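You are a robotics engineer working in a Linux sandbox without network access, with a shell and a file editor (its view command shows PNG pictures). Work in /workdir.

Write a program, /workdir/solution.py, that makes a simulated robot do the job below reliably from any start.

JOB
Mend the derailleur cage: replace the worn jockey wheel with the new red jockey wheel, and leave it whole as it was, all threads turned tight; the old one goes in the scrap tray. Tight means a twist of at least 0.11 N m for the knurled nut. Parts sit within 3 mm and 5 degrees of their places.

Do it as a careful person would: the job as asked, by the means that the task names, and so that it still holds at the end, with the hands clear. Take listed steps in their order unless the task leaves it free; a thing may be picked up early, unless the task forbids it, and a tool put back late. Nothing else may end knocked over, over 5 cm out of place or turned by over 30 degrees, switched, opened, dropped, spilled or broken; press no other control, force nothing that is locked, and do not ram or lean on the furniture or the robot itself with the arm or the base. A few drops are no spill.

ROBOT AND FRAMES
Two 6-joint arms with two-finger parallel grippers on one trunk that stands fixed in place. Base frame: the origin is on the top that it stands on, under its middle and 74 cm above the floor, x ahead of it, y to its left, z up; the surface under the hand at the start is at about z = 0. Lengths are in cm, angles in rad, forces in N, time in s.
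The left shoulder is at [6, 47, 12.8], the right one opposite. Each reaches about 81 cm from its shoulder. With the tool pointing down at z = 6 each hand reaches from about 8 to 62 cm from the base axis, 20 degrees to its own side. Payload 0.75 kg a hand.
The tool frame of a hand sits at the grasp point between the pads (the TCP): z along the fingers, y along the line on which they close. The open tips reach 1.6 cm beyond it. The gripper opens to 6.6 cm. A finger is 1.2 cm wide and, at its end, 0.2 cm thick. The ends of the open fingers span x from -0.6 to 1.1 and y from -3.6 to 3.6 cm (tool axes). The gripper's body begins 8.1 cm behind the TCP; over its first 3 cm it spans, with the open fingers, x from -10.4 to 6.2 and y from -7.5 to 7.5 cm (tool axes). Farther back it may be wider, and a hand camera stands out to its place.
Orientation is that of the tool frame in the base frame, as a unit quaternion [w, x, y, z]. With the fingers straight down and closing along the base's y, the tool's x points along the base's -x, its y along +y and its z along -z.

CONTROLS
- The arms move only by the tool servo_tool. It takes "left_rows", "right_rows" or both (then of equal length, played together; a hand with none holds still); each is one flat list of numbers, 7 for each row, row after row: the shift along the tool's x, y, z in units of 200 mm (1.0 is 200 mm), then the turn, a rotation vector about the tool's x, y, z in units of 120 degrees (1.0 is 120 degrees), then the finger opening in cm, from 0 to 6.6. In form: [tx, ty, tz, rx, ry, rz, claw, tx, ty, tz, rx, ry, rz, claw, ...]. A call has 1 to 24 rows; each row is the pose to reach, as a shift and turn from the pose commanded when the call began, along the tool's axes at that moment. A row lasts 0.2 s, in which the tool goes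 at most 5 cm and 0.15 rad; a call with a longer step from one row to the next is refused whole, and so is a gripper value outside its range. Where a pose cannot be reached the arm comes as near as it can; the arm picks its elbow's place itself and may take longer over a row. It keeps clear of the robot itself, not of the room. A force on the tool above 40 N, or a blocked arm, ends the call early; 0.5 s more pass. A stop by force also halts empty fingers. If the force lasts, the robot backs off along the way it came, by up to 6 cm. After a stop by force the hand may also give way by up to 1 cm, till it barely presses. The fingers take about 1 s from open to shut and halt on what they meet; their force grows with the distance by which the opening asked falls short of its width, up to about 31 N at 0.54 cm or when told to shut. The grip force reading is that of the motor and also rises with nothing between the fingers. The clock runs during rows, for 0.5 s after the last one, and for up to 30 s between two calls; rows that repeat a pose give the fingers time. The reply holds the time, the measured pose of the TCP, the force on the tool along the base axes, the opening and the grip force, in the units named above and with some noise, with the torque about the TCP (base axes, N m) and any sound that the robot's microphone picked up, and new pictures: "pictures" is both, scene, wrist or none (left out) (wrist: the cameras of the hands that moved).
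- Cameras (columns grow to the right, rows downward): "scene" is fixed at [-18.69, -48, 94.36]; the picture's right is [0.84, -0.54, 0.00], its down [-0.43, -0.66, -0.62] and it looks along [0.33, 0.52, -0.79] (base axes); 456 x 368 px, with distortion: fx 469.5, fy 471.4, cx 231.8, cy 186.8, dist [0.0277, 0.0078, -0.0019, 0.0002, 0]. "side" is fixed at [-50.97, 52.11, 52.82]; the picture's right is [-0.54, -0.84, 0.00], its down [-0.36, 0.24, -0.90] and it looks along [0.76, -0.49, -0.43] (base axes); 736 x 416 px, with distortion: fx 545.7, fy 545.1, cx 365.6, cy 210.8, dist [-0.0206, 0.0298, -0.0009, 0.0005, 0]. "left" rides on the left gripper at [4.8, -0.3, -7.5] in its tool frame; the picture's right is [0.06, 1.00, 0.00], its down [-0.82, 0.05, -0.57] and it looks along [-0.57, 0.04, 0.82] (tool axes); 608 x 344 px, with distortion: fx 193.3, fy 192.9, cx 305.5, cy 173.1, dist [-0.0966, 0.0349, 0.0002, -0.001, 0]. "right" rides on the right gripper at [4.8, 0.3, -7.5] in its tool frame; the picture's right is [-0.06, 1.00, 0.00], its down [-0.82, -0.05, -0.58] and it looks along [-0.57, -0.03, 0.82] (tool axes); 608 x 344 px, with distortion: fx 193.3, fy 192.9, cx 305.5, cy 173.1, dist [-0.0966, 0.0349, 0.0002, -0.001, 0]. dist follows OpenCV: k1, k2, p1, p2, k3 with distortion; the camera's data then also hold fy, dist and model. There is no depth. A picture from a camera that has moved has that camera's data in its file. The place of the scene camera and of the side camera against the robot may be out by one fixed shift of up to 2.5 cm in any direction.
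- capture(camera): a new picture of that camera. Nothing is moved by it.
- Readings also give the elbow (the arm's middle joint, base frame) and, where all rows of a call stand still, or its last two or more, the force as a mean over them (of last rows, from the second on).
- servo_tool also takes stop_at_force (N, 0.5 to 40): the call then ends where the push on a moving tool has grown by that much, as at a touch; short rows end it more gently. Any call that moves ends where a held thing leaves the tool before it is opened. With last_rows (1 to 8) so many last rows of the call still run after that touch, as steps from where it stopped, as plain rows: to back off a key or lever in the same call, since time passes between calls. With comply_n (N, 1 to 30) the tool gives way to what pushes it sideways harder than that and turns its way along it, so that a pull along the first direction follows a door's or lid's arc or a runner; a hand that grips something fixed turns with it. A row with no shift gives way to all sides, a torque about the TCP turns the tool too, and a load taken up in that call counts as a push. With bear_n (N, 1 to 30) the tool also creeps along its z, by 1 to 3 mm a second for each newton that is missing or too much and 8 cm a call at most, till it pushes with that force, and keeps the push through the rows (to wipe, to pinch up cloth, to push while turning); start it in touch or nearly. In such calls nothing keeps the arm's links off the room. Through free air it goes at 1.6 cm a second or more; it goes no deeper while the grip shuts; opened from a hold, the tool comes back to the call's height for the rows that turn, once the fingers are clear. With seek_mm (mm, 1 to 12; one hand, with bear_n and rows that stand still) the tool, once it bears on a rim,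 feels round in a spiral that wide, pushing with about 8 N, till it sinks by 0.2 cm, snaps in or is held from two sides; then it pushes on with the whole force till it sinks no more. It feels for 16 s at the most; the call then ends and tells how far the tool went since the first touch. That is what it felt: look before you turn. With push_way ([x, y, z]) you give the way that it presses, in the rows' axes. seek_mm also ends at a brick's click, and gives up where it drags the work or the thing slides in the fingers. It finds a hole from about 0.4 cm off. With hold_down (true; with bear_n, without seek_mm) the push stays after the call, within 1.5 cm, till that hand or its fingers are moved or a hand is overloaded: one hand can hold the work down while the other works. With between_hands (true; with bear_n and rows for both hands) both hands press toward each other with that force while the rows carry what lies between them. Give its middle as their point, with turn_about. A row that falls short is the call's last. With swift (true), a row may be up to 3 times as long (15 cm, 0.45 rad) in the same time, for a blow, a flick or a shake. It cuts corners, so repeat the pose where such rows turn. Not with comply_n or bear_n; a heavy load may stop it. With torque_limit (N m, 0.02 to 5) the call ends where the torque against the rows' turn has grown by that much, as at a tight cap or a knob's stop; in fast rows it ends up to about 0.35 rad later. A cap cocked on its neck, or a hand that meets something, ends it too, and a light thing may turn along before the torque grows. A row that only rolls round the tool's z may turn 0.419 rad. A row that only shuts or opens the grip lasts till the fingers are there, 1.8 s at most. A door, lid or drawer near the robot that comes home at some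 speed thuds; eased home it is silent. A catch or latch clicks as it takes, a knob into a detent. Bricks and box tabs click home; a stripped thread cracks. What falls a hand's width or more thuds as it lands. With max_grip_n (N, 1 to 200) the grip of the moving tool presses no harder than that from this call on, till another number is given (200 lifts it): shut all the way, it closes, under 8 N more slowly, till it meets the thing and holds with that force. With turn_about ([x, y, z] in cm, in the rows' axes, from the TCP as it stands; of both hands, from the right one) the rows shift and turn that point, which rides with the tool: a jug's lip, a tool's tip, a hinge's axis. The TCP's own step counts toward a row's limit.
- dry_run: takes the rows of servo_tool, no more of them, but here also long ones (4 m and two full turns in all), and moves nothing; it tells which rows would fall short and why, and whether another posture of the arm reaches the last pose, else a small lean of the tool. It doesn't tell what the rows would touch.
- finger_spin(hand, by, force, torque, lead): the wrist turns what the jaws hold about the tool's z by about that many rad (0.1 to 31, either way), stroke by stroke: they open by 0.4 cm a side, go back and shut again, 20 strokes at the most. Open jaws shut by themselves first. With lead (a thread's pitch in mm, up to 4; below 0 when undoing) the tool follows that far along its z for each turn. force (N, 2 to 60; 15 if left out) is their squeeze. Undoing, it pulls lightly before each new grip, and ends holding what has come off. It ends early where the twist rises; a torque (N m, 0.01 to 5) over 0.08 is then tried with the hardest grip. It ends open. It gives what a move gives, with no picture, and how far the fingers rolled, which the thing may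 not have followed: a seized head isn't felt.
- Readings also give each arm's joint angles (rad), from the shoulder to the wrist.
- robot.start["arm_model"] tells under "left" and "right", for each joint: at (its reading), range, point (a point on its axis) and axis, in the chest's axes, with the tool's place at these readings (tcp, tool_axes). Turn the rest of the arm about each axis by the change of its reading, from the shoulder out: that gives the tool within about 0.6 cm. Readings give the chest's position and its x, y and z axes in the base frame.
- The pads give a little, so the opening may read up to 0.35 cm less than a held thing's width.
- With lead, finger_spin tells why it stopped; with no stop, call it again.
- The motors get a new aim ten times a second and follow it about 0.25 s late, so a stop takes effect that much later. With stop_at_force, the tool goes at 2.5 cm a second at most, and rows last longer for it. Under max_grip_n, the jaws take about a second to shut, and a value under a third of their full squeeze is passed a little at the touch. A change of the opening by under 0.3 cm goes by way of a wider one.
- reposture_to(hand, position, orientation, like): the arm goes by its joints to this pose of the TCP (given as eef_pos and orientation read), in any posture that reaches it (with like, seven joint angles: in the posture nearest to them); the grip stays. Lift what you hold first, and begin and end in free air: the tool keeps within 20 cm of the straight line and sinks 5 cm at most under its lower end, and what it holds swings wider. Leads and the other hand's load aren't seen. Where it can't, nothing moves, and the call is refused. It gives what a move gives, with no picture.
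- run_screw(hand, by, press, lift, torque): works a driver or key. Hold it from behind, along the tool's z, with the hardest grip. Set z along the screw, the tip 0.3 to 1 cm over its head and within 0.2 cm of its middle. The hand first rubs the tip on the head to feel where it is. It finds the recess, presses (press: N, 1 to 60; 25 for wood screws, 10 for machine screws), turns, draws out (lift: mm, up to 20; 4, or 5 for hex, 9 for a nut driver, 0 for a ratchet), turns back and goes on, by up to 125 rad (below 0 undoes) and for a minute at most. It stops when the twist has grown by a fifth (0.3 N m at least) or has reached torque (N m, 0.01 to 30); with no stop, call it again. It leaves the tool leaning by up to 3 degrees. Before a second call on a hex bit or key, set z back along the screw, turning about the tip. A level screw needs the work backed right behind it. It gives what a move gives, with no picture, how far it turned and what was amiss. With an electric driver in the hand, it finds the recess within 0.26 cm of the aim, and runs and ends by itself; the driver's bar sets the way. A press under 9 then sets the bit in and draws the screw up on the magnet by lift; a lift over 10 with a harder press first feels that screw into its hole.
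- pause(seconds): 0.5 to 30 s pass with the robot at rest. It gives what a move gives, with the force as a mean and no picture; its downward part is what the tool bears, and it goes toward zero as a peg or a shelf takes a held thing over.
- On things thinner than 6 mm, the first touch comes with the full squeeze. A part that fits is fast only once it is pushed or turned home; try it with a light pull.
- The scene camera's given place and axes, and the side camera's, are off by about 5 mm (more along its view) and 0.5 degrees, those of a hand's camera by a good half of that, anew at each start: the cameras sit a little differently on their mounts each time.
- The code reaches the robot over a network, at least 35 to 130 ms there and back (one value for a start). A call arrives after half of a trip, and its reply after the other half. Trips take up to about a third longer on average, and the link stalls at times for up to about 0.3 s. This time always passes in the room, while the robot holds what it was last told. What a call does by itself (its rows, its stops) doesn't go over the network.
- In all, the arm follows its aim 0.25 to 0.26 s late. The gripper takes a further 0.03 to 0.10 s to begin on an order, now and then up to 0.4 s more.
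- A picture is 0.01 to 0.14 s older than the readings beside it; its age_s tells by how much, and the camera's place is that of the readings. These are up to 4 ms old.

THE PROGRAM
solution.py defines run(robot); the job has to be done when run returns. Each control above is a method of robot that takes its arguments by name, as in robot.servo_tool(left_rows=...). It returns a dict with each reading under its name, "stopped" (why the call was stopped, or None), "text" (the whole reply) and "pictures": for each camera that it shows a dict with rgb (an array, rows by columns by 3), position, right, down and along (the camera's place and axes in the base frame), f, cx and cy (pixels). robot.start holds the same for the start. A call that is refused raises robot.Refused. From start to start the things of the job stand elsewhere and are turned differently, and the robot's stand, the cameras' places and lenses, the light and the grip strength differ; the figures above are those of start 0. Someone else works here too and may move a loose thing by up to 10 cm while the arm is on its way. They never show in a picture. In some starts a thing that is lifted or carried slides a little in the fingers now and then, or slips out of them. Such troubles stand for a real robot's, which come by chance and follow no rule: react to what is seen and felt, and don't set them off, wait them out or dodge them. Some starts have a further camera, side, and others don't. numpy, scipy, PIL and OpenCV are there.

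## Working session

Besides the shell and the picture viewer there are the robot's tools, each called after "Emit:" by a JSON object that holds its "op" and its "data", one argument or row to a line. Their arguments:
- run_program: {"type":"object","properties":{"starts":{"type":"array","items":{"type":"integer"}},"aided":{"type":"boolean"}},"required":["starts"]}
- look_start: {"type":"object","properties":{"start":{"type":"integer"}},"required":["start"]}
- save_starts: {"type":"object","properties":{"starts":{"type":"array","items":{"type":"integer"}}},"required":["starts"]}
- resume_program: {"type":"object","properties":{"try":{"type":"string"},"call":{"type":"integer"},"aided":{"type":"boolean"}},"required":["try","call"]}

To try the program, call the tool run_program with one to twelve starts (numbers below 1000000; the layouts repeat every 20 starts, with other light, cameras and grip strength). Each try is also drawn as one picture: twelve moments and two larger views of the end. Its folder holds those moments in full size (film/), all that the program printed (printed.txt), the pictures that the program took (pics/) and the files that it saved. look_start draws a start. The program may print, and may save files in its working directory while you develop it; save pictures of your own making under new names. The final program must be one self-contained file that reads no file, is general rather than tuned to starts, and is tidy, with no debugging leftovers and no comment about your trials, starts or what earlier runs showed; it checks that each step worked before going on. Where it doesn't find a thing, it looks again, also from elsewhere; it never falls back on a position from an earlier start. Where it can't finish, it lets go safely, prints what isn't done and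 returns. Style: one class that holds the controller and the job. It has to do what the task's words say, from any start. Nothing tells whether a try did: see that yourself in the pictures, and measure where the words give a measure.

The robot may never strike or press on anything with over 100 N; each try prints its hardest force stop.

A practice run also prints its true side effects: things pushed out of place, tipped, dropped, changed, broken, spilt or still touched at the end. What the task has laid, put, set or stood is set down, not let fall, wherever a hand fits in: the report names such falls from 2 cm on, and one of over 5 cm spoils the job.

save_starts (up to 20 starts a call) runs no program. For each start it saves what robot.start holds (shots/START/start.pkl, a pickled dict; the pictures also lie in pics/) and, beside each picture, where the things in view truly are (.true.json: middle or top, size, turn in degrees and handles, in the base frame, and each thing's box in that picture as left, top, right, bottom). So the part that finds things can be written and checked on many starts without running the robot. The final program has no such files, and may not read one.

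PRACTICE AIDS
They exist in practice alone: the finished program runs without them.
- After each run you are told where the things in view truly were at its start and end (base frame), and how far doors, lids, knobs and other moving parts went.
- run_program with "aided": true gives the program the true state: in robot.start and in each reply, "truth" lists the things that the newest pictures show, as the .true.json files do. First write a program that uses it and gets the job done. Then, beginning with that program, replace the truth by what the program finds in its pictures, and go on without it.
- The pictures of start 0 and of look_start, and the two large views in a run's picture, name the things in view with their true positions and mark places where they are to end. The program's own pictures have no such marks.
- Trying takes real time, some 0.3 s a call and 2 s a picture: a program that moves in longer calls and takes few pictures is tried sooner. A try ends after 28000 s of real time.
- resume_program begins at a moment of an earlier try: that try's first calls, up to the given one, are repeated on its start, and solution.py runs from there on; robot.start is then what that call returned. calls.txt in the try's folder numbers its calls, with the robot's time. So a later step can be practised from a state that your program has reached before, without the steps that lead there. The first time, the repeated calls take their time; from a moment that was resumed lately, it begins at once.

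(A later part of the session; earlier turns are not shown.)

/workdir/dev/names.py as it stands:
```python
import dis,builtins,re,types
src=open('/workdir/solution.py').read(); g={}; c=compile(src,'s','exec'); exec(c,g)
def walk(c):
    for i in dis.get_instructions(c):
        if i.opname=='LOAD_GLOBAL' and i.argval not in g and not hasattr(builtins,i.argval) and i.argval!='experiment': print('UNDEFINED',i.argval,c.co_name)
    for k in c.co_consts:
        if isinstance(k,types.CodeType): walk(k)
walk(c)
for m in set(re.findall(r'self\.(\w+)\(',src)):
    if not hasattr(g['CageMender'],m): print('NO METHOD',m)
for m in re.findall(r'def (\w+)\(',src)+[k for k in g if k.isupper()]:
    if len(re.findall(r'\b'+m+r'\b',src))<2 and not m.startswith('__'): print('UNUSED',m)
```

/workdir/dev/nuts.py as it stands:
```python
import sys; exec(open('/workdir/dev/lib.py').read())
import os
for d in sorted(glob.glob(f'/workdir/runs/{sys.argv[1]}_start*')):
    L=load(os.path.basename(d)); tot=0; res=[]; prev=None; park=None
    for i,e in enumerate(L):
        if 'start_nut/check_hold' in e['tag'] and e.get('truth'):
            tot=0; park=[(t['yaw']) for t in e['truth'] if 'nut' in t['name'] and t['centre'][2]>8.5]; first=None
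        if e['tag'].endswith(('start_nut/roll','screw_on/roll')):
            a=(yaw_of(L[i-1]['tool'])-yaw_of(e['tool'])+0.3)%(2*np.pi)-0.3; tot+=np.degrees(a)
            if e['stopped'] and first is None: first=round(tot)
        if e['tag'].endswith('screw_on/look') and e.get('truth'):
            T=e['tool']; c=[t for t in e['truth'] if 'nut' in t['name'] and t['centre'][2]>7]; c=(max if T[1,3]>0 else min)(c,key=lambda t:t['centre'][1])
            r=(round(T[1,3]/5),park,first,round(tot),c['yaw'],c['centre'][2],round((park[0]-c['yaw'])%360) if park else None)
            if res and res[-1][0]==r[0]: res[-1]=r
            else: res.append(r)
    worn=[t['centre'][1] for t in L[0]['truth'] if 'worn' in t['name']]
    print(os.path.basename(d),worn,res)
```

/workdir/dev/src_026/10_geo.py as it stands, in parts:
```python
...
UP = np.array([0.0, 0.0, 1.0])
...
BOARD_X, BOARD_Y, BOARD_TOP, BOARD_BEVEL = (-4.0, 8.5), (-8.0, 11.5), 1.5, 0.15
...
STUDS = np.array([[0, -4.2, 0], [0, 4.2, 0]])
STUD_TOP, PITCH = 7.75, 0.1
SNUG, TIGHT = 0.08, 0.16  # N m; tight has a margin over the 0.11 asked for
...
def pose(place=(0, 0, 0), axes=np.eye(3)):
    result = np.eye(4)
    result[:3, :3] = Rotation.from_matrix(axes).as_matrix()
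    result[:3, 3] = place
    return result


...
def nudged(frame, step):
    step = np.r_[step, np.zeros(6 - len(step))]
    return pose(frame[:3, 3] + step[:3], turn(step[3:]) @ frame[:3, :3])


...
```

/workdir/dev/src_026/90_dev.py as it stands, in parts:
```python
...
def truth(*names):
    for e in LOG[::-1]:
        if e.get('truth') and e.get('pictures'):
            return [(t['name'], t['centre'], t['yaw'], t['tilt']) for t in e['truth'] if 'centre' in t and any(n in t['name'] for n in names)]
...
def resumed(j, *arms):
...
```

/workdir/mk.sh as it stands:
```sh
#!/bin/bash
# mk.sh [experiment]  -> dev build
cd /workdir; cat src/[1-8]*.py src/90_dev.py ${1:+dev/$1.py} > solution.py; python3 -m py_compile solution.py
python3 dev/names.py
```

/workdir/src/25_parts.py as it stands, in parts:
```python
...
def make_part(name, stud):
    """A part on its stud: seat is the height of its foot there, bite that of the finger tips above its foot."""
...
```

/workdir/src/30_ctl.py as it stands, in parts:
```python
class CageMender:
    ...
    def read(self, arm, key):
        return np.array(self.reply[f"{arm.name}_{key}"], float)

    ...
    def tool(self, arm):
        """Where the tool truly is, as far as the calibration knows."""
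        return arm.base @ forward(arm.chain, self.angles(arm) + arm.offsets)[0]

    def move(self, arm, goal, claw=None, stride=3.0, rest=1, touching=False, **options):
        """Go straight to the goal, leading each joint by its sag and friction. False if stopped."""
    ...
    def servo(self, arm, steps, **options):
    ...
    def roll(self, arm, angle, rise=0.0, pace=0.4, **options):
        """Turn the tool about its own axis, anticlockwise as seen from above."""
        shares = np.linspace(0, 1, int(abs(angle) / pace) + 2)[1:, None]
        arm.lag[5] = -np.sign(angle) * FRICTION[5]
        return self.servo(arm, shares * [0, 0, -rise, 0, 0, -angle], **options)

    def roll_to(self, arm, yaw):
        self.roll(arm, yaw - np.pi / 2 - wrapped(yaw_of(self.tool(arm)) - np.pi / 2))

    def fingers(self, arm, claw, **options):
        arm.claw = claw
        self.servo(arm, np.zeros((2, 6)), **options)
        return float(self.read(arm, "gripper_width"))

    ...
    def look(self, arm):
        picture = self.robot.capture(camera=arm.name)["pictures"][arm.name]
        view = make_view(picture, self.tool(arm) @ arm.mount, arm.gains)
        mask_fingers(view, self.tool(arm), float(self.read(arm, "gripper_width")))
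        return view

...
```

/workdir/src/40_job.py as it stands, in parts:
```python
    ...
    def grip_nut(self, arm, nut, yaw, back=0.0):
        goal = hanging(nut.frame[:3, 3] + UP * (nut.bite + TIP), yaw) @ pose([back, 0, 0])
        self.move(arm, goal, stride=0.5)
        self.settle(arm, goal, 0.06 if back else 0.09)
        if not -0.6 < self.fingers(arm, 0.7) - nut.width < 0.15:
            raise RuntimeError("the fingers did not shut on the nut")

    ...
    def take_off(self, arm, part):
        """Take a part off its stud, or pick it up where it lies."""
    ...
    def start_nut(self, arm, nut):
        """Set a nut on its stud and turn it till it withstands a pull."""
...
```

View /workdir/v/a.png

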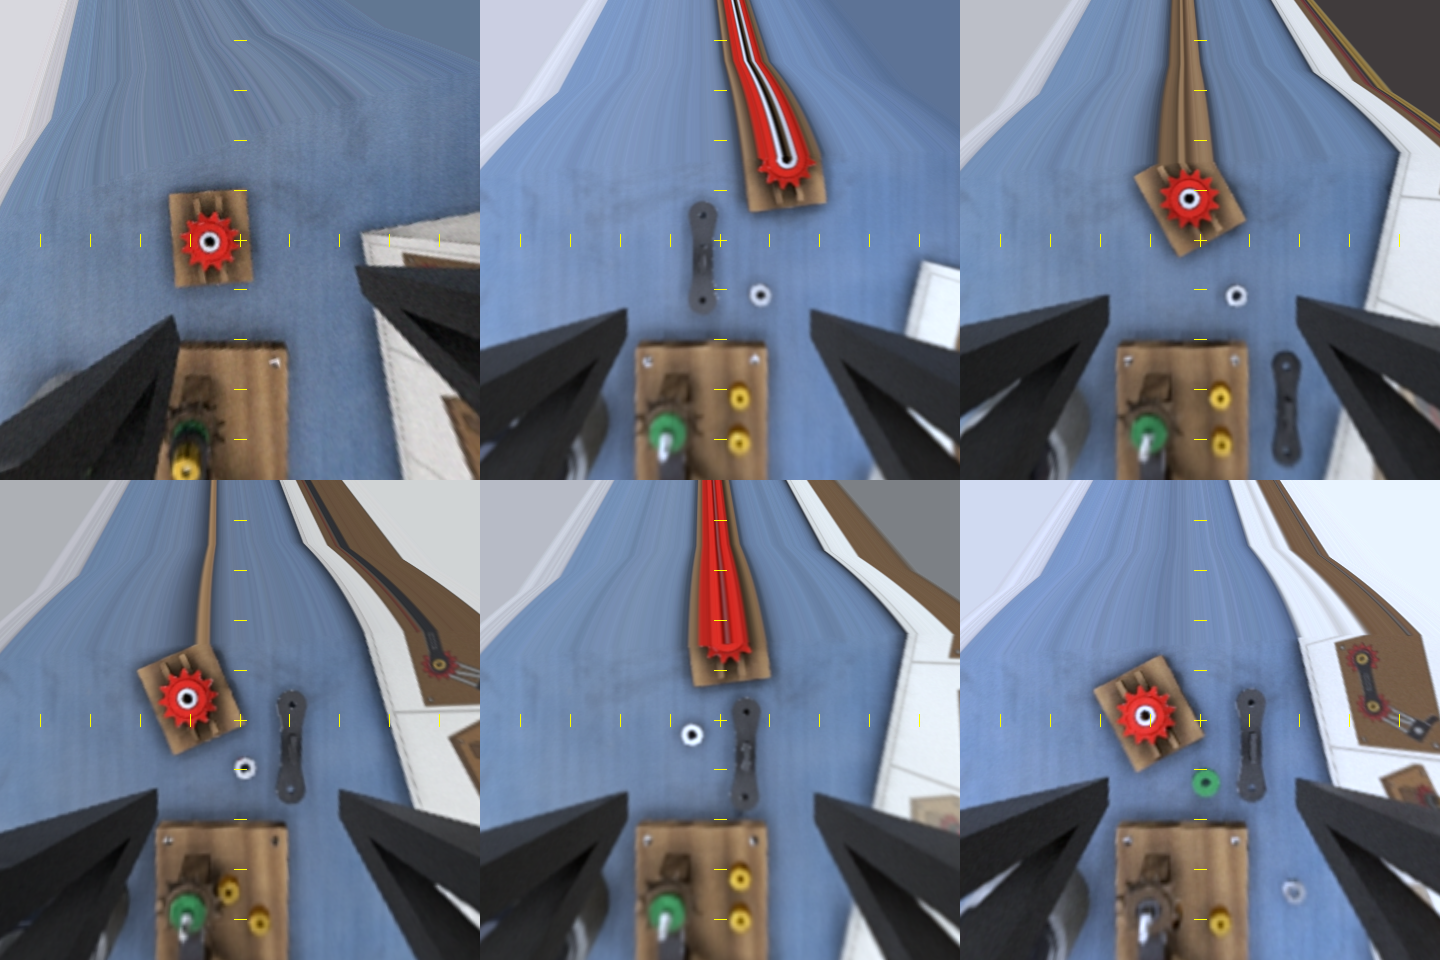

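View /workdir/start0/pics/000_side.png

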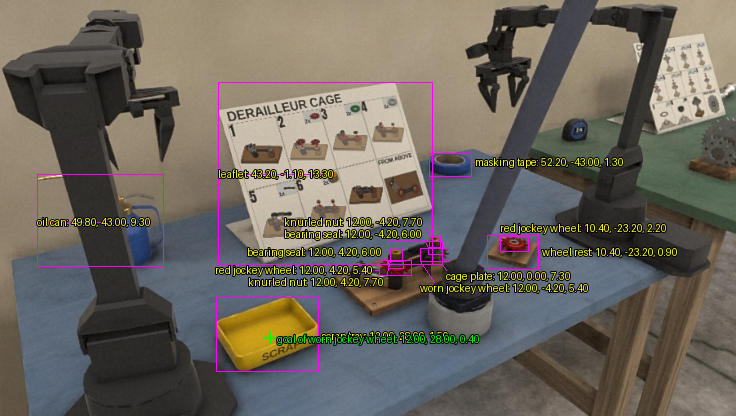

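```bash
cd /workdir && python3 dev/nuts.py 031; for s in 322 8 120 423; do echo $s; grep -E "screw_on/roll .*stopped|wrench/roll.*torque_limit|^wrenched|^nut at" runs/031_start$s/out.txt | sed -E 's/attempt.//; s/tilt.*yaw/yaw/; s/stopped in row/STOP/; s/.knurled nut., //g' | cut -c1-140 | head -9; done; cat > dev/x12.py <<'E'
def experiment(j):
    a = j.right; a.claw = 0.7
    def tr(): j.look(a); return min(truth('nut'), key=lambda t: t[1][1] + 100 * (t[1][2] < 7))
    def sweep(step, n):
        m = []
        for k in range(n):
            j.roll(a, step); j.servo(a, np.zeros((3, 6))); M = j.read(a, 'moment')[2]; t = tr(); m.append('%.0f%s:%.2f' % (t[2], '' if t[1][2] > 7.65 else '_', M))
        print(*m)
    j.roll(a, -1.7); sweep(-0.08, 24); sweep(0.08, 24); sweep(-0.08, 24)
E
./mk.sh x12
```

```text
031_start120 [-4.2] [(-1, [-18.0], 2227, 2227, -73.0, 7.6, 55), (1, [-5.0], 2165, 2172, -16.0, 7.7, 11)]
031_start17 [-4.2] []
031_start18 [-4.2] [(-1, [-3.0], 2235, 2235, -75.0, 7.6, 72)]
031_start19 [-4.2] [(1, [-33.0], 2261, 2266, -103.0, 7.6, 70)]
031_start221 [-4.2] [(-1, [-31.0], 2230, 2230, -102.0, 7.6, 71), (1, [-27.0], 2224, 2224, -82.0, 7.6, 55)]
031_start322 [-4.2] [(-1, [0.0], 2149, 2152, -2.0, 7.7, 2), (1, [-5.0], 2167, 2170, -21.0, 7.7, 16)]
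031_start423 [-4.2] [(1, [-1.0], 2154, 2160, 1.0, 7.7, 358)]
031_start8 [-4.2] [(-1, [-3.0], 2235, 2235, -69.0, 7.6, 66), (1, [-6.0], 2241, 2241, -74.0, 7.6, 68)]
322
nut at [-0.05 -0.02  0.28]
835 screw_on/roll r 1148.2 [ 0.01 -4.17  9.14] yaw 50 F [0.8 1.7 2. ] Mz -0.25 w 1.78 g 33.1 {'torque_limit': 0.08} STOP 13 (right hand): th
840 screw_on/roll r 1154.4 [-0.01 -4.2   9.12] yaw 178 F [0.2 0.2 1.6] Mz -0.23 w 1.78 g 32.9 {'torque_limit': 0.08} STOP 2 (right hand): th
848 screw_on/wrench/roll r 1165.6 [-0.45 -5.03  9.18] yaw 62 F [-2.1 -8.7  0.4] Mz 0.09 w 1.26 g 33.5 {'torque_limit': 0.16}
wrenched 0 [([17.9, -0.1, 2.0], 175.0, 0), ([12.0, -4.2, 7.7], -2.0, 0)]
860 screw_on/wrench/roll r 1179.8 [-0.14 -4.93  9.08] yaw 82 F [ 0.  -1.9  5.6] Mz -0.24 w 1.55 g 28.8 {'torque_limit': 0.16} STOP 3 (right 
wrenched 1 [([17.9, -0.1, 2.0], 175.0, 0), ([12.0, -4.2, 7.7], -1.0, 0)]
885 screw_on/wrench/roll r 1207.3 [-0.16 -4.89  9.12] yaw 80 F [-0.3 -2.8  4. ] Mz -0.16 w 1.55 g 25.5 {'torque_limit': 0.16} STOP 3 (right 
wrenched 2 [([17.9, -0.1, 2.0], 175.0, 0), ([12.0, -4.2, 7.7], -2.0, 0)]
8
nut at [-0.04  0.03  0.01]
925 screw_on/roll r 1210.9 [ 0.08 -4.25  9.13] yaw 144 F [ 0.2 -0.3 -0.1] Mz -0.2 w 1.76 g 32.6 {'torque_limit': 0.08} STOP 5 (right hand): 
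939 screw_on/wrench/roll r 1227.4 [-0.3  -4.83  9.06] yaw 64 F [-0.5  1.2  0.8] Mz -0.08 w 1.58 g 26.9 {'torque_limit': 0.16} STOP 6 (right 
wrenched 1 [([17.8, 0.1, 2.0], 174.0, 0), ([12.0, -4.2, 7.6], -69.0, 0)]
958 screw_on/wrench/roll r 1248.1 [-0.15 -4.91  9.12] yaw 79 F [-1.   0.1  1.8] Mz -0.18 w 1.51 g 30.6 {'torque_limit': 0.16} STOP 3 (right 
wrenched 2 [([17.8, 0.1, 2.0], 174.0, 0), ([12.0, -4.2, 7.6], -69.0, 0)]
nut at [-0.03  0.05  0.15]
1111 screw_on/roll r 1474.8 [0.1  4.12 9.  ] yaw 137 F [-0.4 -0.7  0.8] Mz -0.22 w 1.76 g 32.6 {'torque_limit': 0.08} STOP 6 (right hand): t
1126 screw_on/wrench/roll r 1490.1 [-0.02  3.71  9.02] yaw 89 F [0.3 1.2 1.1] Mz -0.26 w 1.69 g 31.7 {'torque_limit': 0.16} STOP 3 (right ha
120
nut at [-0.04  0.01  0.06]
980 screw_on/roll r 1325.0 [-0.06 -4.2   9.11] yaw 153 F [-1.2  0.3  1.7] Mz -0.18 w 1.78 g 20.3 {'torque_limit': 0.08} STOP 3 (right hand):
997 screw_on/wrench/roll r 1344.9 [-0.32 -4.72  9.34] yaw 63 F [ -2.2 -12.7  -0.2] Mz 0.2 w 1.63 g 17.8 {'torque_limit': 0.16}
wrenched 0 [([17.9, 0.2, 2.0], 175.0, 0), ([12.0, -4.2, 7.6], -73.0, 0)]
1014 screw_on/wrench/roll r 1365.0 [-0.36 -5.04  9.08] yaw 70 F [-0.7 -1.4  2.9] Mz -0.1 w 1.36 g 15.1 {'torque_limit': 0.16} STOP 6 (right 
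wrenched 1 [([17.9, 0.2, 2.0], 175.0, 0), ([12.0, -4.2, 7.6], -73.0, 0)]
1031 screw_on/wrench/roll r 1386.8 [-0.43 -4.95  9.05] yaw 63 F [ -1.6 -13.5   7.2] Mz 0.17 w 1.41 g 14.0 {'torque_limit': 0.16}
wrenched 1 [([17.9, 0.2, 2.0], 175.0, 0), ([12.0, -4.2, 7.6], -73.0, 0)]
1045 screw_on/wrench/roll r 1402.8 [-0.1  -4.92  9.11] yaw 84 F [-1.  -1.8  2.5] Mz -0.08 w 1.54 g 18.9 {'torque_limit': 0.16} STOP 3 (right
423
nut at [-0.06  0.05  0.02]
1202 screw_on/roll r 1588.7 [-0.07  4.2   9.12] yaw 42 F [-1.5 -1.2 -0.3] Mz -0.21 w 1.77 g 32.7 {'torque_limit': 0.08} STOP 14 (right hand)
1208 screw_on/roll r 1596.1 [0.12 4.19 9.07] yaw 174 F [ 0.   0.4 -1.2] Mz -0.18 w 1.77 g 32.6 {'torque_limit': 0.08} STOP 3 (right hand): t
1221 screw_on/wrench/roll r 1610.8 [-0.13  3.51  9.15] yaw 83 F [-0.5 -0.8  0.4] Mz -0.17 w 1.52 g 26.0 {'torque_limit': 0.16} STOP 3 (right
wrenched 1 [([12.0, 4.2, 7.7], -2.0, 0), ([14.9, -2.8, 2.0], 178.0, 0)]
1234 screw_on/wrench/roll r 1625.6 [-0.1   3.46  9.11] yaw 85 F [-1.  -1.4 -0.3] Mz -0.23 w 1.48 g 28.5 {'torque_limit': 0.16} STOP 3 (right
wrenched 2 [([12.0, 4.2, 7.7], 1.0, 0), ([14.9, -2.8, 2.0], 178.0, 0)]
UNUSED resumed
```

Emit:
{"op": "resume_program", "data": {
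  "try": "031_start322",
  "call": 834,
  "aided": true
}}

```text
start 322: the program ran to its end; ended at 1298 s after 219 calls; force stops 0; side effects: cage nut is still touched; picture: runs/032_start322/film.png
truly, at the start (base frame, cm): red jockey wheel middle [12.0, 4.2, 5.4], turned -90.0 degrees; bearing seal middle [12.0, 4.2, 6.0], turned -90.0 degrees; red jockey wheel middle [16.7, -26.3, 2.2], turned -97.0 degrees; bearing seal middle [12.0, -4.2, 6.0], turned -90.0 degrees; cage plate middle [12.0, 0.0, 7.3], turned -90.0 degrees; knurled nut middle [12.0, 4.2, 7.7], turned -90.0 degrees; knurled nut middle [12.0, -4.2, 7.7], turned -90.0 degrees; worn jockey wheel middle [12.0, -4.2, 5.4], turned -90.0 degrees; scrap tray top [12.0, 28.0, 0.4], turned -90.0 degrees; leaflet middle [41.5, -12.0, 13.3], turned -78.0 degrees; oil can middle [49.8, 43.0, 9.3], turned -104.0 degrees; scrap tray middle [12.0, 28.0, 1.5], turned -90.0 degrees; wheel rest middle [16.7, -26.3, 0.9], turned -97.0 degrees
truly, at the end (base frame, cm): red jockey wheel middle [12.0, 4.2, 5.4], turned -90.0 degrees; bearing seal middle [12.0, 4.2, 6.0], turned -90.0 degrees; red jockey wheel middle [12.0, -4.2, 5.4], turned -127.0 degrees; bearing seal middle [12.0, -4.2, 6.0], turned -90.0 degrees; cage plate middle [12.1, 0.0, 7.3], turned -90.0 degrees; knurled nut middle [17.9, -0.1, 2.0], turned 175.0 degrees; knurled nut middle [12.0, -4.2, 7.7], turned 0.0 degrees; worn jockey wheel middle [12.3, 27.8, 0.8], turned -90.0 degrees; scrap tray top [12.0, 27.3, 0.4], turned -90.0 degrees; scrap tray middle [12.0, 27.3, 1.5], turned -90.0 degrees; wheel rest middle [16.6, -26.2, 0.9], turned -97.0 degrees; leaflet middle [41.5, -12.0, 13.3], turned -78.0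 degrees; oil can middle [49.8, 43.0, 9.3], turned -104.0 degrees
38:0.08 34:0.04 30:0.03 25:0.06 20:0.08 16:0.06 12:0.12 7:0.08 4:0.27 -1:0.16 -2:0.14 -2:0.15 -2:0.08 -2:0.10 -2:0.12 -2:0.07 -2:0.11 -2:0.09 -2:0.12 -2:0.19 -2:0.09 -2:0.19 -2:0.15 -2:0.10
0:-0.20 2:-0.10 4:-0.17 7:-0.20 11:-0.19 16:-0.16 21:-0.03 24:-0.09 29:-0.08 33:-0.08 38:-0.05 43:-0.07 47:-0.05 51:-0.09 56:-0.03 61:-0.06 65:-0.02 70:-0.03 74:-0.06 79:-0.06 83:-0.06 88:-0.06 92:-0.06 97:-0.04
93:0.05 89:0.07 84:0.05 80:0.03 75:0.03 70:0.08 66:0.07 61:0.05 57:0.03 52:0.06 48:0.03 44:0.08 38:0.06 34:0.02 30:0.09 25:0.07 21:0.11 16:0.04 12:0.02 9:0.10 4:0.19 0:0.14 0:0.09 0:0.09
calls 220 pics 74 cpu 2
```

```bash
cd /workdir && awk '$1>=912 && $1<=925' runs/031_start8/out.txt | cut -c1-130
```

```text
912 attempt/screw_on/grip_nut/move r 1192.9 [ 0.04 -4.34  8.85] tilt [-0.1 -0.1] yaw -180 F [ 0.9  3.4 -0.1] Mz -0.04 w 2.95 g 0.1
913 attempt/screw_on/grip_nut/settle/move r 1193.9 [ 0.05 -4.52  8.87] tilt [-0.1 -0.7] yaw -180 F [-0.2 -1.5 -1.9] Mz 0.04 w 2.95
914 attempt/screw_on/grip_nut/settle/move r 1195.0 [-0.03 -4.27  9.15] tilt [-0.1 -0.3] yaw -180 F [ 0.5 -1.5 -1.3] Mz 0.06 w 2.95
915 attempt/screw_on/grip_nut/fingers r 1196.3 [-0.03 -4.22  9.18] tilt [-0.1 -0. ] yaw -180 F [ 1.6 -0.7 -0.2] Mz 0.04 w 1.76 g 3
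916 attempt/screw_on/roll r 1200.1 [ 0.   -4.22  9.14] tilt [ 0. -0.] yaw 1 F [1.2 1.1 0.7] Mz 0.03 w 1.76 g 33.2 {'torque_limit':
917 attempt/screw_on/fingers r 1201.2 [-0.05 -4.07  9.14] tilt [-0.1  0.2] yaw -0 F [ 0.2  1.5 -1.6] Mz 0.0 w 2.95 g 0.1 
918 attempt/screw_on/roll_to/roll r 1203.4 [-0.08 -4.16  9.23] tilt [-0.1 -0. ] yaw 179 F [ 0.7 -0.4 -2. ] Mz -0.06 w 2.95 g 0.2 
919 attempt/screw_on/grip_nut/move r 1204.4 [ 0.01 -4.11  9.18] tilt [0.2 0.2] yaw -180 F [-0.5  3.3  0.2] Mz -0.06 w 2.95 g 0.0 
920 attempt/screw_on/grip_nut/settle/move r 1205.3 [-0.08 -4.26  9.03] tilt [-0.1 -0. ] yaw -180 F [-0.4  2.6  0.9] Mz -0.05 w 2.9
921 attempt/screw_on/grip_nut/settle/move r 1206.3 [ 0.03 -4.3   9.  ] tilt [-0.2 -0. ] yaw -180 F [-1.2 -1.1 -0.5] Mz -0.01 w 2.9
922 attempt/screw_on/grip_nut/settle/move r 1207.3 [ 0.08 -4.28  9.02] tilt [ 0.  -0.1] yaw -180 F [-0.1 -2.8 -1.9] Mz 0.01 w 2.95
923 attempt/screw_on/grip_nut/settle/move r 1208.2 [ 0.   -4.28  9.05] tilt [ 0.  -0.1] yaw -180 F [-0.7 -2.8  0. ] Mz 0.05 w 2.95
924 attempt/screw_on/grip_nut/fingers r 1209.4 [ 0.05 -4.2   9.14] tilt [ 0.2 -0.4] yaw 180 F [ 1.  -4.4  1.7] Mz 0.04 w 1.73 g 32
925 attempt/screw_on/roll r 1210.9 [ 0.08 -4.25  9.13] tilt [ 0.2 -0.5] yaw 144 F [ 0.2 -0.3 -0.1] Mz -0.2 w 1.76 g 32.6 {'torque_
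```

```bash
cd /workdir && sed -i 's/j.roll(a, -1.7)/j.roll(a, -2.1)/' dev/x12.py && ./mk.sh x12
```

```text
UNUSED resumed
```

Emit:
{"op": "resume_program", "data": {
  "try": "031_start8",
  "call": 915,
  "aided": true
}}

```text
start 8: the program ran to its end; ended at 1346 s after 219 calls; force stops 0; side effects: cage nut is still touched; picture: runs/033_start8/film.png
truly, at the start (base frame, cm): red jockey wheel middle [12.0, 4.2, 5.4], turned -90.0 degrees; bearing seal middle [12.0, 4.2, 6.0], turned -90.0 degrees; red jockey wheel middle [10.0, -26.8, 2.2], turned -73.0 degrees; bearing seal middle [12.0, -4.2, 6.0], turned -90.0 degrees; dust cover middle [12.0, -4.2, 6.4], turned -90.0 degrees; cage plate middle [12.0, 0.0, 7.3], turned -90.0 degrees; knurled nut middle [12.0, 4.2, 7.7], turned -90.0 degrees; knurled nut middle [12.0, -4.2, 7.7], turned -90.0 degrees; worn jockey wheel middle [12.0, -4.2, 5.4], turned -90.0 degrees; scrap tray top [12.0, 28.0, 0.4], turned -90.0 degrees; leaflet middle [36.8, 6.5, 13.3], turned -105.0 degrees; oil can middle [49.8, 43.0, 9.3], turned -104.0 degrees; scrap tray middle [12.0, 28.0, 1.5], turned -90.0 degrees; wheel rest middle [10.0, -26.8, 0.9], turned -73.0 degrees
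truly, at the end (base frame, cm): red jockey wheel middle [12.0, 4.2, 5.4], turned -90.0 degrees; bearing seal middle [12.0, 4.2, 6.0], turned -90.0 degrees; red jockey wheel middle [12.0, -4.2, 5.4], turned -133.0 degrees; bearing seal middle [12.0, -4.2, 6.0], turned -90.0 degrees; dust cover middle [12.0, -4.2, 6.4], turned -90.0 degrees; cage plate middle [12.0, 0.1, 7.3], turned -90.0 degrees; knurled nut middle [17.8, 0.1, 2.0], turned 174.0 degrees; knurled nut middle [12.0, -4.2, 7.6], turned -68.0 degrees; worn jockey wheel middle [12.3, 28.0, 0.8], turned -90.0 degrees; scrap tray top [12.0, 28.0, 0.4], turned -90.0 degrees; scrap tray middle [12.0, 28.0, 1.5], turned -90.0 degrees; wheel rest middle [10.0, -26.8, 0.9], turned -73.0 degrees; leaflet middle [36.9, 6.5, 13.3], turned -105.0 degrees; oil can middle [49.8, 43.0, 9.3], turned -104.0 degrees
15:0.06 11:0.04 6:0.08 2:0.09 -3:0.02 -7:0.06 -12:0.08 -17:0.05 -22:0.01 -26:0.07 -31:0.08 -35:0.05 -40:0.09 -45:0.06 -49_:0.05 -54_:0.01 -59_:0.01 -63_:0.05 -68_:0.05 -69_:0.21 -69_:0.10 -69_:0.22 -69_:0.20 -69_:0.12
-69_:-0.08 -69_:-0.20 -69_:-0.07 -69_:-0.07 -69_:-0.10 -68_:-0.11 -68_:-0.05 -68_:-0.06 -68_:0.04 -68_:-0.13 -68_:-0.07 -68_:0.04 -68_:-0.08 -68_:-0.08 -68_:-0.09 -68_:-0.06 -68_:-0.07 -68_:-0.09 -68_:-0.04 -68_:-0.16 -68_:-0.10 -68_:-0.12 -68_:-0.15 -68_:-0.16
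-68_:-0.04 -68_:0.01 -68_:0.00 -68_:0.05 -68_:0.07 -68_:0.03 -68_:0.04 -68_:0.02 -68_:0.05 -68_:0.04 -68_:0.04 -68_:0.05 -68_:0.00 -68_:0.10 -68_:0.08 -68_:0.06 -68_:0.04 -68_:0.03 -68_:0.05 -68_:0.05 -68_:0.08 -68_:0.03 -68_:0.06 -68_:0.00
calls 220 pics 74 cpu 2
```

```bash
cd /workdir && ls runs | head -24 | tr '\n' ' '; for r in 015 016 017 018 019; do for d in runs/${r}_*; do echo "== $d"; sed -n '/^def experiment/,$p' $d/solution.py | head -14 | cut -c1-200; head -c 900 $d/printed.txt; done; done
```

```text
002_start0 003_start0 003_start11 003_start13 003_start4 003_start5 003_start7 004_start0 006_start0 007_start0 007_start221 008_start0 009_start0 010_start0 011_start0 012_start0 013_start1 013_start15 013_start2 013_start3 013_start5 013_start6 014_start3 015_start3 == runs/015_start3
def experiment(j):
    a = j.right; a.claw = 0; G = j.tool(a)
    def tr(): j.look(a); return truth('nut')[0][2]
    def regrip(y, n, shut=True):
        j.fingers(a, 3); H = nudged(G, [0, 0, 0, *(G[:3, 2] * y)]); j.move(a, H); j.settle(a, H, 0.08)
        j.fingers(a, 0 if shut else 3, max_grip_n=n)
    def rows(*r, **o): j.servo(a, np.array(r, float), **o)
    def plain(n): regrip(0, n); j.roll(a, 0.8)
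    def impact(n): regrip(0, n, False); a.claw = 0; j.roll(a, 1.5, pace=0.25)
    def wobble(n): regrip(0, n); rows(*[[0, 0, 0, 0.06 * (-1) ** k, 0, -0.06 * k] for k in range(1, 7)], [0, 0, 0, 0, 0, -0.4], turn_about=[0, 0, 1.2])
    def swift(n): regrip(0, n); rows([0, 0, 0, 0, 0, -0.44], [0, 0, 0, 0, 0, -0.88], swift=True)
    def side(n): regrip(0, n); rows([0, 1, 0, 0, 0, 0]); j.roll(a, 0.3, pace=.1); rows([0, -1, 0, 0, 0, 0])
    def spin(n):
        regrip(0, n); j.reply = j.robot.finger_spin(hand='right', by=-1, force=min(n, 60), torque=0.3, lead=-1); print(j.reply['text'].split('\n')[0][:200])
-90.0
14 plain -0.14 12.4 [-0.34 -0.43 -0.04] -90.0
14 impact -0.09 10.9 [0.1  0.08 0.09] -90.0
14 wobble -0.18 12.3 [-0.14 -0.08 -0.13] -90.0
14 swift -0.21 11.4 [-0.35 -0.48 -0.03] -90.0
14 side -0.08 11.8 [-0.03 -0.01  0.03] -90.0
17 plain -0.13 13.3 [-0.31 -0.4  -0.04] -90.0
17 impact -0.08 14.7 [ 0.06 -0.41 -0.11] -90.0
17 wobble -0.12 15.1 [-0.1  -0.08 -0.01] -90.0
17 swift -0.25 14.0 [-0.31 -0.41 -0.05] -90.0
17 side -0.1 15.9 [-0.24 -0.1  -0.03] -90.0
19 plain -0.29 21.2 [-0.49 -0.53  0.02] -90.0
19 impact -0.09 21.5 [ 0.01 -0.63  0.03] -90.0
19 wobble -0.07 21.0 [ 0.01 -0.03 -0.09] -90.0
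19 swift -0.07 20.9 [ 0.02 -0.08 -0.01] -90.0
19 side -0.08 21.7 [ 0.02  0.   -0.02] -90.0
200 plain -0.09 21.4 [ 0.01 -0.09 -0.04] -90.0
200 impact -0.07 21.0 [ 0.08 -0.04 -0.03] -90.0
200 wobble -0.04 21.2 [ 0.   -0.01  0.08] -90.0
200 swift -0.03 20.3 [ 0.08 -0.01 -0.07] -90.0
200 side -0.03 == runs/016_start2
def experiment(j):
    a = j.right; a.claw = 0; G = j.tool(a)
    def tr(): j.look(a); return truth('nut')[-1][2]
    def regrip(y, n):
        j.fingers(a, 3); H = nudged(G, [0, 0, 0, *(G[:3, 2] * y)]); j.move(a, H); j.settle(a, H, 0.08)
        j.fingers(a, 0, max_grip_n=n)
    def step(s):
        j.servo(a, np.array([[0, 0, 0, 0, 0, -s]])); return j.read(a, 'moment')[2]
    def back():
        regrip(0, 200); o = []
        for s in np.repeat([0.004, 0.006, 0.008, 0.010, 0.013, 0.016, 0.02, 0.025, 0.03], 1):
            m = np.mean([step(s) for k in range(5)][1:]); o.append('%.3f/%d' % (-m, tr()))
        print('   back', *o)
    def fwd(n):
-90.0
   back 0.133/-90 0.133/-90 0.203/-90 0.227/-88 0.242/-86 0.247/-84 0.198/-84 0.210/-80 0.158/-72
fwd 8 g 7.3 [0.073, 0.062, 0.078, 0.102, 0.092, 0.095] -72.0
   back 0.050/-72 0.138/-71 0.110/-69 0.115/-67 0.080/-63 0.068/-58 0.060/-53 0.058/-46 0.073/-37
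fwd 13 g 11.5 [0.058, 0.062, 0.07, 0.1, 0.112, 0.122] -69.0
   back 0.092/-68 0.112/-67 0.075/-65 0.062/-62 0.073/-58 0.062/-53 0.052/-48 0.055/-40 0.050/-32
fwd 21 g 19.5 [0.07, 0.048, 0.055, 0.068, 0.108, 0.12] -73.0
   back 0.115/-73 0.100/-72 0.120/-70 0.110/-67 0.083/-64 0.040/-59 0.048/-53 0.038/-46 0.060/-38
fwd 200 g 33.0 [0.073, 0.058, 0.098, 0.09, 0.148, 0.19] -79.0
   back 0.088/-79 0.095/-79 0.140/-79 0.122/-79 0.175/-78 0.163/-75 0.130/-71 0.105/-64 0.053/-56
calls 418 pics 52 cpu 3
== runs/017_start2
def experiment(j):
    a = j.right; a.claw = 0; G = j.tool(a)
    def tr(): j.look(a); return truth('nut')[-1][2]
    def regrip(y, n):
        j.fingers(a, 3); H = nudged(G, [0, 0, 0, *(G[:3, 2] * y)]); j.move(a, H); j.settle(a, H, 0.08)
        j.fingers(a, 0, max_grip_n=n)
    def step(s, **o):
        j.servo(a, np.array([[0, 0, 0, 0, 0, -s]]), **o); return j.read(a, 'moment')[2]
    def back():
        regrip(0, 200); j.roll(a, np.radians(-50 - tr()), pace=0.2); return tr()
    print('back', back())
    regrip(0, 200); o = []
    for k in range(16):
        m = np.mean([step(-0.025) for k in range(3)]); o.append('%.3f/%d' % (m, tr()))
back -54.0
fwd 0.043/-58 0.067/-63 0.120/-67 0.113/-71 0.160/-74 0.170/-76 0.170/-77 0.180/-79 0.207/-81 0.227/-84 0.207/-87 0.230/-90 0.217/-90 0.233/-90 0.247/-90 0.233/-90
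17 16.4 slow -55.0 0.08/0.07/-69 0.12/0.08/-70 0.08/0.13/-70
17 14.6 mid -50.0 0.14/0.07/-70 0.12/0.13/-71 0.07/0.11/-72
17 14.7 fast -50.0 0.10/0.06/-70 0.09/0.05/-72 0.07/0.05/-73 0.08/0.18/-73
17 16.1 jerk -51.0 0.05/0.01/-61 0.09/0.03/-70 0.10/0.03/-72 0.05/0.05/-72 0.09/0.02/-73 0.09/0.09/-73 0.11/0.03/-73
21 17.8 slow -50.0 0.11/0.05/-70 0.08/0.08/-72 0.08/0.04/-73
21 18.0 mid -50.0 0.13/0.05/-71 0.13/0.06/-74 0.12/0.19/-75
21 19.2 fast -51.0 0.12/0.07/-70 0.10/0.06/-74 0.10/0.06/-76 0.10/0.06/-77
21 19.5 jerk -51.0 0.06/0.02/-61 0.11/0.04/-70 0.10/0.05/-74 0.12/0.07/-74 0.09/0.21/-75 0.13/0.23/-75 0.08/0.04/-75
200 33.6 slow -51.0 0.12/0.05/-72 0.19/0.09/-84 0.19/0.05/-90
200 33.1 mid -55.0 0.14/0.08/-76 0.19== runs/018_start3
def experiment(j):
    a = j.right; a.claw = 0; G = j.tool(a)
    def tr(): j.look(a); return truth('nut')[-1][2]
    def regrip(y=0, off=(0, 0, 0), shut=True):
        j.fingers(a, 3); H = nudged(G, [0, 0, 0, *(-G[:3, 2] * y)]) @ pose(off); j.move(a, H); j.settle(a, H, 0.08)
        if shut: j.fingers(a, 0)
    def rows(*r, **o): j.servo(a, np.array(r, float), **o)
    def note():
        d = (inv(j.tool(a)) @ G)[:3, 3]
        return '%.2f/%.2f/%.2f/%d' % (j.read(a, 'moment')[2], d[0], j.read(a, 'gripper_width'), tr())
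    def back(**k):
        o = []
        while tr() < -68 and len(o) < 8:
            regrip(**k); rows([0, 0, 0, 0, 0, -0.44], [0, 0, 0, 0, 0, -0.7], swift=True) if len(o) or tr() < -78 else j.roll(a, 0.3); o.append(note())
   back -0.15/-0.44/1.69/-90 -0.12/-0.42/1.71/-90 -0.12/-0.46/1.69/-90 -0.22/-0.46/1.69/-90 -0.18/-0.46/1.69/-90 -0.11/0.05/1.79/-90 -0.11/-0.44/1.71/-90 -0.11/-0.45/1.69/-90
slow -90.0 -0.15/-0.00/1.81/-90 0.13/-0.19/1.77/-90 0.15/-0.17/1.79/-90 0.12/-0.18/1.77/-90 0.05/-0.15/1.77/-90
   back -0.21/-0.46/1.71/-90 -0.18/-0.40/1.73/-89 -0.17/-0.42/1.73/-89 -0.03/-0.41/1.73/-89 -0.13/-0.42/1.73/-89 -0.07/-0.42/1.73/-89 -0.12/-0.44/1.71/-89 -0.16/-0.43/1.73/-89
fast -89.0 -0.17/-0.04/1.79/-89 0.19/-0.17/1.79/-89 0.14/-0.17/1.79/-89 0.14/-0.41/1.73/-90 0.12/-0.26/1.77/-90
   back -0.19/-0.46/1.69/-90 -0.11/-0.46/1.69/-90 -0.14/-0.45/1.71/-90 -0.15/-0.45/1.71/-90 -0.13/-0.47/1.69/-90 -0.15/0.02/1.79/-90 -0.18/-0.45/1.71/-90 -0.14/-0.46/1.69/-90
long -90.0 -0.20/-0.01/1.81/-90 0.32/-0.85/1.37/-90 0.20/-0.88/1.31/-90 0.32/-0.87/1.37/-90 0.24/-0.83/1.35/-90
   back -0.16/-0.48/1.71/-90 -0.18/-0.== runs/019_start3
def experiment(j):
    a = j.right; a.claw = 0; G = j.tool(a)
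    def rows(*r, **o): j.servo(a, np.array(r, float), **o)
    j.fingers(a, 6.6); j.roll(a, np.pi / 2); G = G @ upright([0, 0, 0], -np.pi / 2)
    H = G @ pose([0, 0, 2 + 3.2]); j.move(a, H, stride=.5); j.settle(a, H, .1); j.look(a)
    j.fingers(a, 0)
    for k in range(20):
        j.move(a, H @ pose([0, 0, -0.25 * (k + 1)]), touching=True, rest=0) if 0 else rows([0, 0, -0.25, 0, 0, 0])
        print('depth %.2f' % (3.2 + (inv(H) @ j.tool(a))[2, 3]), j.read(a, 'contact_force'), j.read(a, 'gripper_width'), j.read(a, 'gripper_force'))
        if j.read(a, 'gripper_width') < 4: break
depth 3.35 [ 1.7  2.8 -2. ] 4.64 20.8
depth 3.31 [ 1.9  4.3 -2.8] 4.64 20.7
depth 3.26 [ 2.9  4.4 -7.1] 4.64 20.6
depth 3.25 [  2.6   6.8 -12.3] 4.64 20.5
depth 3.21 [  2.7   6.9 -13.9] 4.65 20.7
depth 3.19 [  4.7   8.2 -13.4] 4.65 21.0
depth 3.11 [  4.    7.2 -14.3] 4.67 21.0
depth 3.02 [  3.7   6.1 -16. ] 4.69 21.2
depth 2.94 [  3.8   6.9 -15.9] 4.71 21.6
depth 2.89 [  2.8   6.9 -15.5] 4.73 21.4
depth 2.76 [  3.4   5.6 -16.5] 4.75 21.0
depth 2.64 [  2.4   4.  -17.3] 4.77 20.8
depth 2.49 [  2.3   2.8 -17.7] 4.81 20.8
depth 2.46 [  3.1   4.5 -18.3] 4.81 21.0
depth 2.34 [  1.5   5.  -20.5] 4.83 21.0
depth 2.17 [  1.4   2.1 -19.2] 4.86 21.3
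depth 2.05 [  2.9   3.  -19.1] 4.88 20.7
depth 1.96 [  0.9   2.9 -19.6] 4.9 21.0
depth 1.92 [  3.1   4.5 -22.3] 4.9 21.1
depth 1.85 [  3.1   6.  -29. ] 4.9 21.0
calls 29 pics 3 cpu 0
```

```bash
cd /workdir && grep -E "^[0-9]+ roll" runs/033_start8/out.txt | sed -n '17,54p' | cut -c1-130 | awk 'NR%2==1'; grep -c heard runs/031_start8/out.txt; grep -h heard runs/03[123]_*/out.txt | sed -E 's/ [lr] [0-9].*heard/ heard/' | cut -c1-70 | cut -d' ' -f2- | sort | uniq -c
```

```text
0
      1 attempt/scrap/carry_to_tray/travel/move heard: thud
```

```bash
cd /workdir && grep -n "^lies" runs/031_start8/out.txt | cut -c1-60; grep -B1 "^lies dust" runs/031_start8/out.txt | head -1; cat > dev/x13.py <<'E'
def experiment(j):
    a = j.right; resumed(j, a)
    j.parts = nuts = [make_part('nut', s) for s in STUDS]
    for nut in nuts:
        nut.mounted = False; nut.frame = pose([5.8, nut.stud[1] / 2 - 2, BOARD_TOP])
    for nut in nuts:
        def tr(): j.look(a); return min(truth('nut'), key=lambda t: abs(t[1][1] - nut.stud[1]) + 100 * (t[1][2] < 5))
        def sweep(step, n):
            m = []
            for k in range(n):
                j.roll(a, step, pace=0.06); M = j.read(a, 'moment')[2]; t = tr(); m.append('%.0f%s:%.2f' % (t[2], '' if t[1][2] > 7.65 else '_', M))
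                if len(m) > 2 and m[-1].split(':')[0] == m[-3].split(':')[0]: break
            print(*m)
        j.take_off(a, nut); j.start_nut(a, nut); print(tr())
        for k in range(11):
            j.roll_to(a, np.pi); j.grip_nut(a, nut, np.pi)
            s = j.roll(a, -np.pi if k < 10 else -1.2, -PITCH / 2, pace=0.2, torque_limit=SNUG); nut.frame[2, 3] -= PITCH / 2
            j.fingers(a, 3.0); print(s, tr()[1][2], tr()[2], end='; ')
        print()
        j.roll_to(a, np.pi); j.grip_nut(a, nut, np.pi); sweep(-0.1, 36); j.fingers(a, 3.0)
        j.roll_to(a, 0.5); j.grip_nut(a, nut, 0.5); sweep(0.1, 12); j.fingers(a, 3.0)
        j.move(a, nudged(j.tool(a), UP * 3))
E
./mk.sh x13
```

```text
479:lies worn wheel [(0.98, array([ 0.13, -0.22,  0.  ]))]
643:lies new wheel [(0.99, array([-0.03, -0.1 ,  0.  ]))]
740:lies bearing seal [(0.98, array([ 0.04, -0.1 ,  0.  ]))]
800:lies dust cover [(0.82, array([-0.03,  0.11,  0.  ]))]
867:lies cage plate [(0.93, array([-0.1 ,  0.04,  0.  ]))]
740 PIC attempt/put_on/look_down/look
```

Emit:
{"op": "resume_program", "data": {
  "try": "031_start8",
  "call": 740,
  "aided": true
}}

```text
start 8: the program ran to its end; ended at 1464 s after 480 calls; force stops 0; side effects: none; picture: runs/034_start8/film.png
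truly, at the start (base frame, cm): red jockey wheel middle [12.0, 4.2, 5.4], turned -90.0 degrees; bearing seal middle [12.0, 4.2, 6.0], turned -90.0 degrees; red jockey wheel middle [10.0, -26.8, 2.2], turned -73.0 degrees; bearing seal middle [12.0, -4.2, 6.0], turned -90.0 degrees; dust cover middle [12.0, -4.2, 6.4], turned -90.0 degrees; cage plate middle [12.0, 0.0, 7.3], turned -90.0 degrees; knurled nut middle [12.0, 4.2, 7.7], turned -90.0 degrees; knurled nut middle [12.0, -4.2, 7.7], turned -90.0 degrees; worn jockey wheel middle [12.0, -4.2, 5.4], turned -90.0 degrees; scrap tray top [12.0, 28.0, 0.4], turned -90.0 degrees; leaflet middle [36.8, 6.5, 13.3], turned -105.0 degrees; oil can middle [49.8, 43.0, 9.3], turned -104.0 degrees; scrap tray middle [12.0, 28.0, 1.5], turned -90.0 degrees; wheel rest middle [10.0, -26.8, 0.9], turned -73.0 degrees
truly, at the end (base frame, cm): red jockey wheel middle [12.0, 4.2, 5.4], turned -90.0 degrees; bearing seal middle [12.0, 4.2, 6.0], turned -90.0 degrees; dust cover middle [12.0, 4.2, 6.4], turned -90.0 degrees; red jockey wheel middle [12.0, -4.2, 5.4], turned -133.0 degrees; bearing seal middle [12.0, -4.2, 6.0], turned -90.0 degrees; dust cover middle [12.0, -4.2, 6.4], turned -90.0 degrees; cage plate middle [16.9, -16.0, 0.7], turned -92.0 degrees; knurled nut middle [12.0, 4.2, 7.7], turned 46.0 degrees; knurled nut middle [12.0, -4.2, 7.7], turned 0.0 degrees; worn jockey wheel middle [12.3, 28.0, 0.8], turned -90.0 degrees; scrap tray top [12.0, 28.0, 0.4], turned -90.0 degrees; scrap tray middle [12.0, 28.0, 1.5], turned -90.0 degrees; leaflet middle [36.9, 6.5, 13.3], turned -105.0 degrees; wheel rest middle [10.0, -26.8, 0.9], turned -73.0 degrees; oil can middle [49.8, 43.0, 9.3], turned -104.0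 degrees
('knurled nut', [12.0, -4.2, 8.2], 135.0, 0)
True 8.1 -44.0; True 8.1 137.0; True 8.0 -43.0; True 8.0 137.0; True 7.9 -43.0; True 7.9 138.0; True 7.8 -41.0; True 7.8 139.0; True 7.7 -41.0; True 7.7 140.0; True 7.7 71.0; 
66:0.04 60:0.06 54:0.05 49:0.04 43:0.08 37:0.09 32:0.03 26:0.09 21:0.12 15:0.13 12:0.14 10:0.21 8:0.20 8:0.16 7:0.24 2:0.24 0:0.26 0:0.22 0:0.28
0:-0.23 0:-0.17 0:-0.20
('knurled nut', [12.0, 4.2, 8.2], 130.0, 0)
True 8.2 -49.0; True 8.1 133.0; True 8.1 -47.0; True 8.0 134.0; True 8.0 -45.0; True 7.9 136.0; True 7.9 -43.0; True 7.8 138.0; True 7.8 -41.0; True 7.7 139.0; True 7.7 71.0; 
66:0.02 60:0.07 55:0.09 49:0.05 44:0.05 39:-0.01 32:0.02 27:0.06 21:0.04 16:0.03 10:0.07 5:0.11 -1:0.09 -6:0.19 -10:0.19 -12:0.24 -14:0.19 -14:0.20 -16:0.23 -21:0.25 -22:0.26 -22:0.23 -22:0.28
-17:-0.23 -12:-0.21 -6:-0.18 0:-0.13 5:-0.06 12:-0.06 17:-0.07 23:-0.07 29:-0.05 35:-0.07 40:-0.05 46:-0.06
calls 481 pics 123 cpu 8
```

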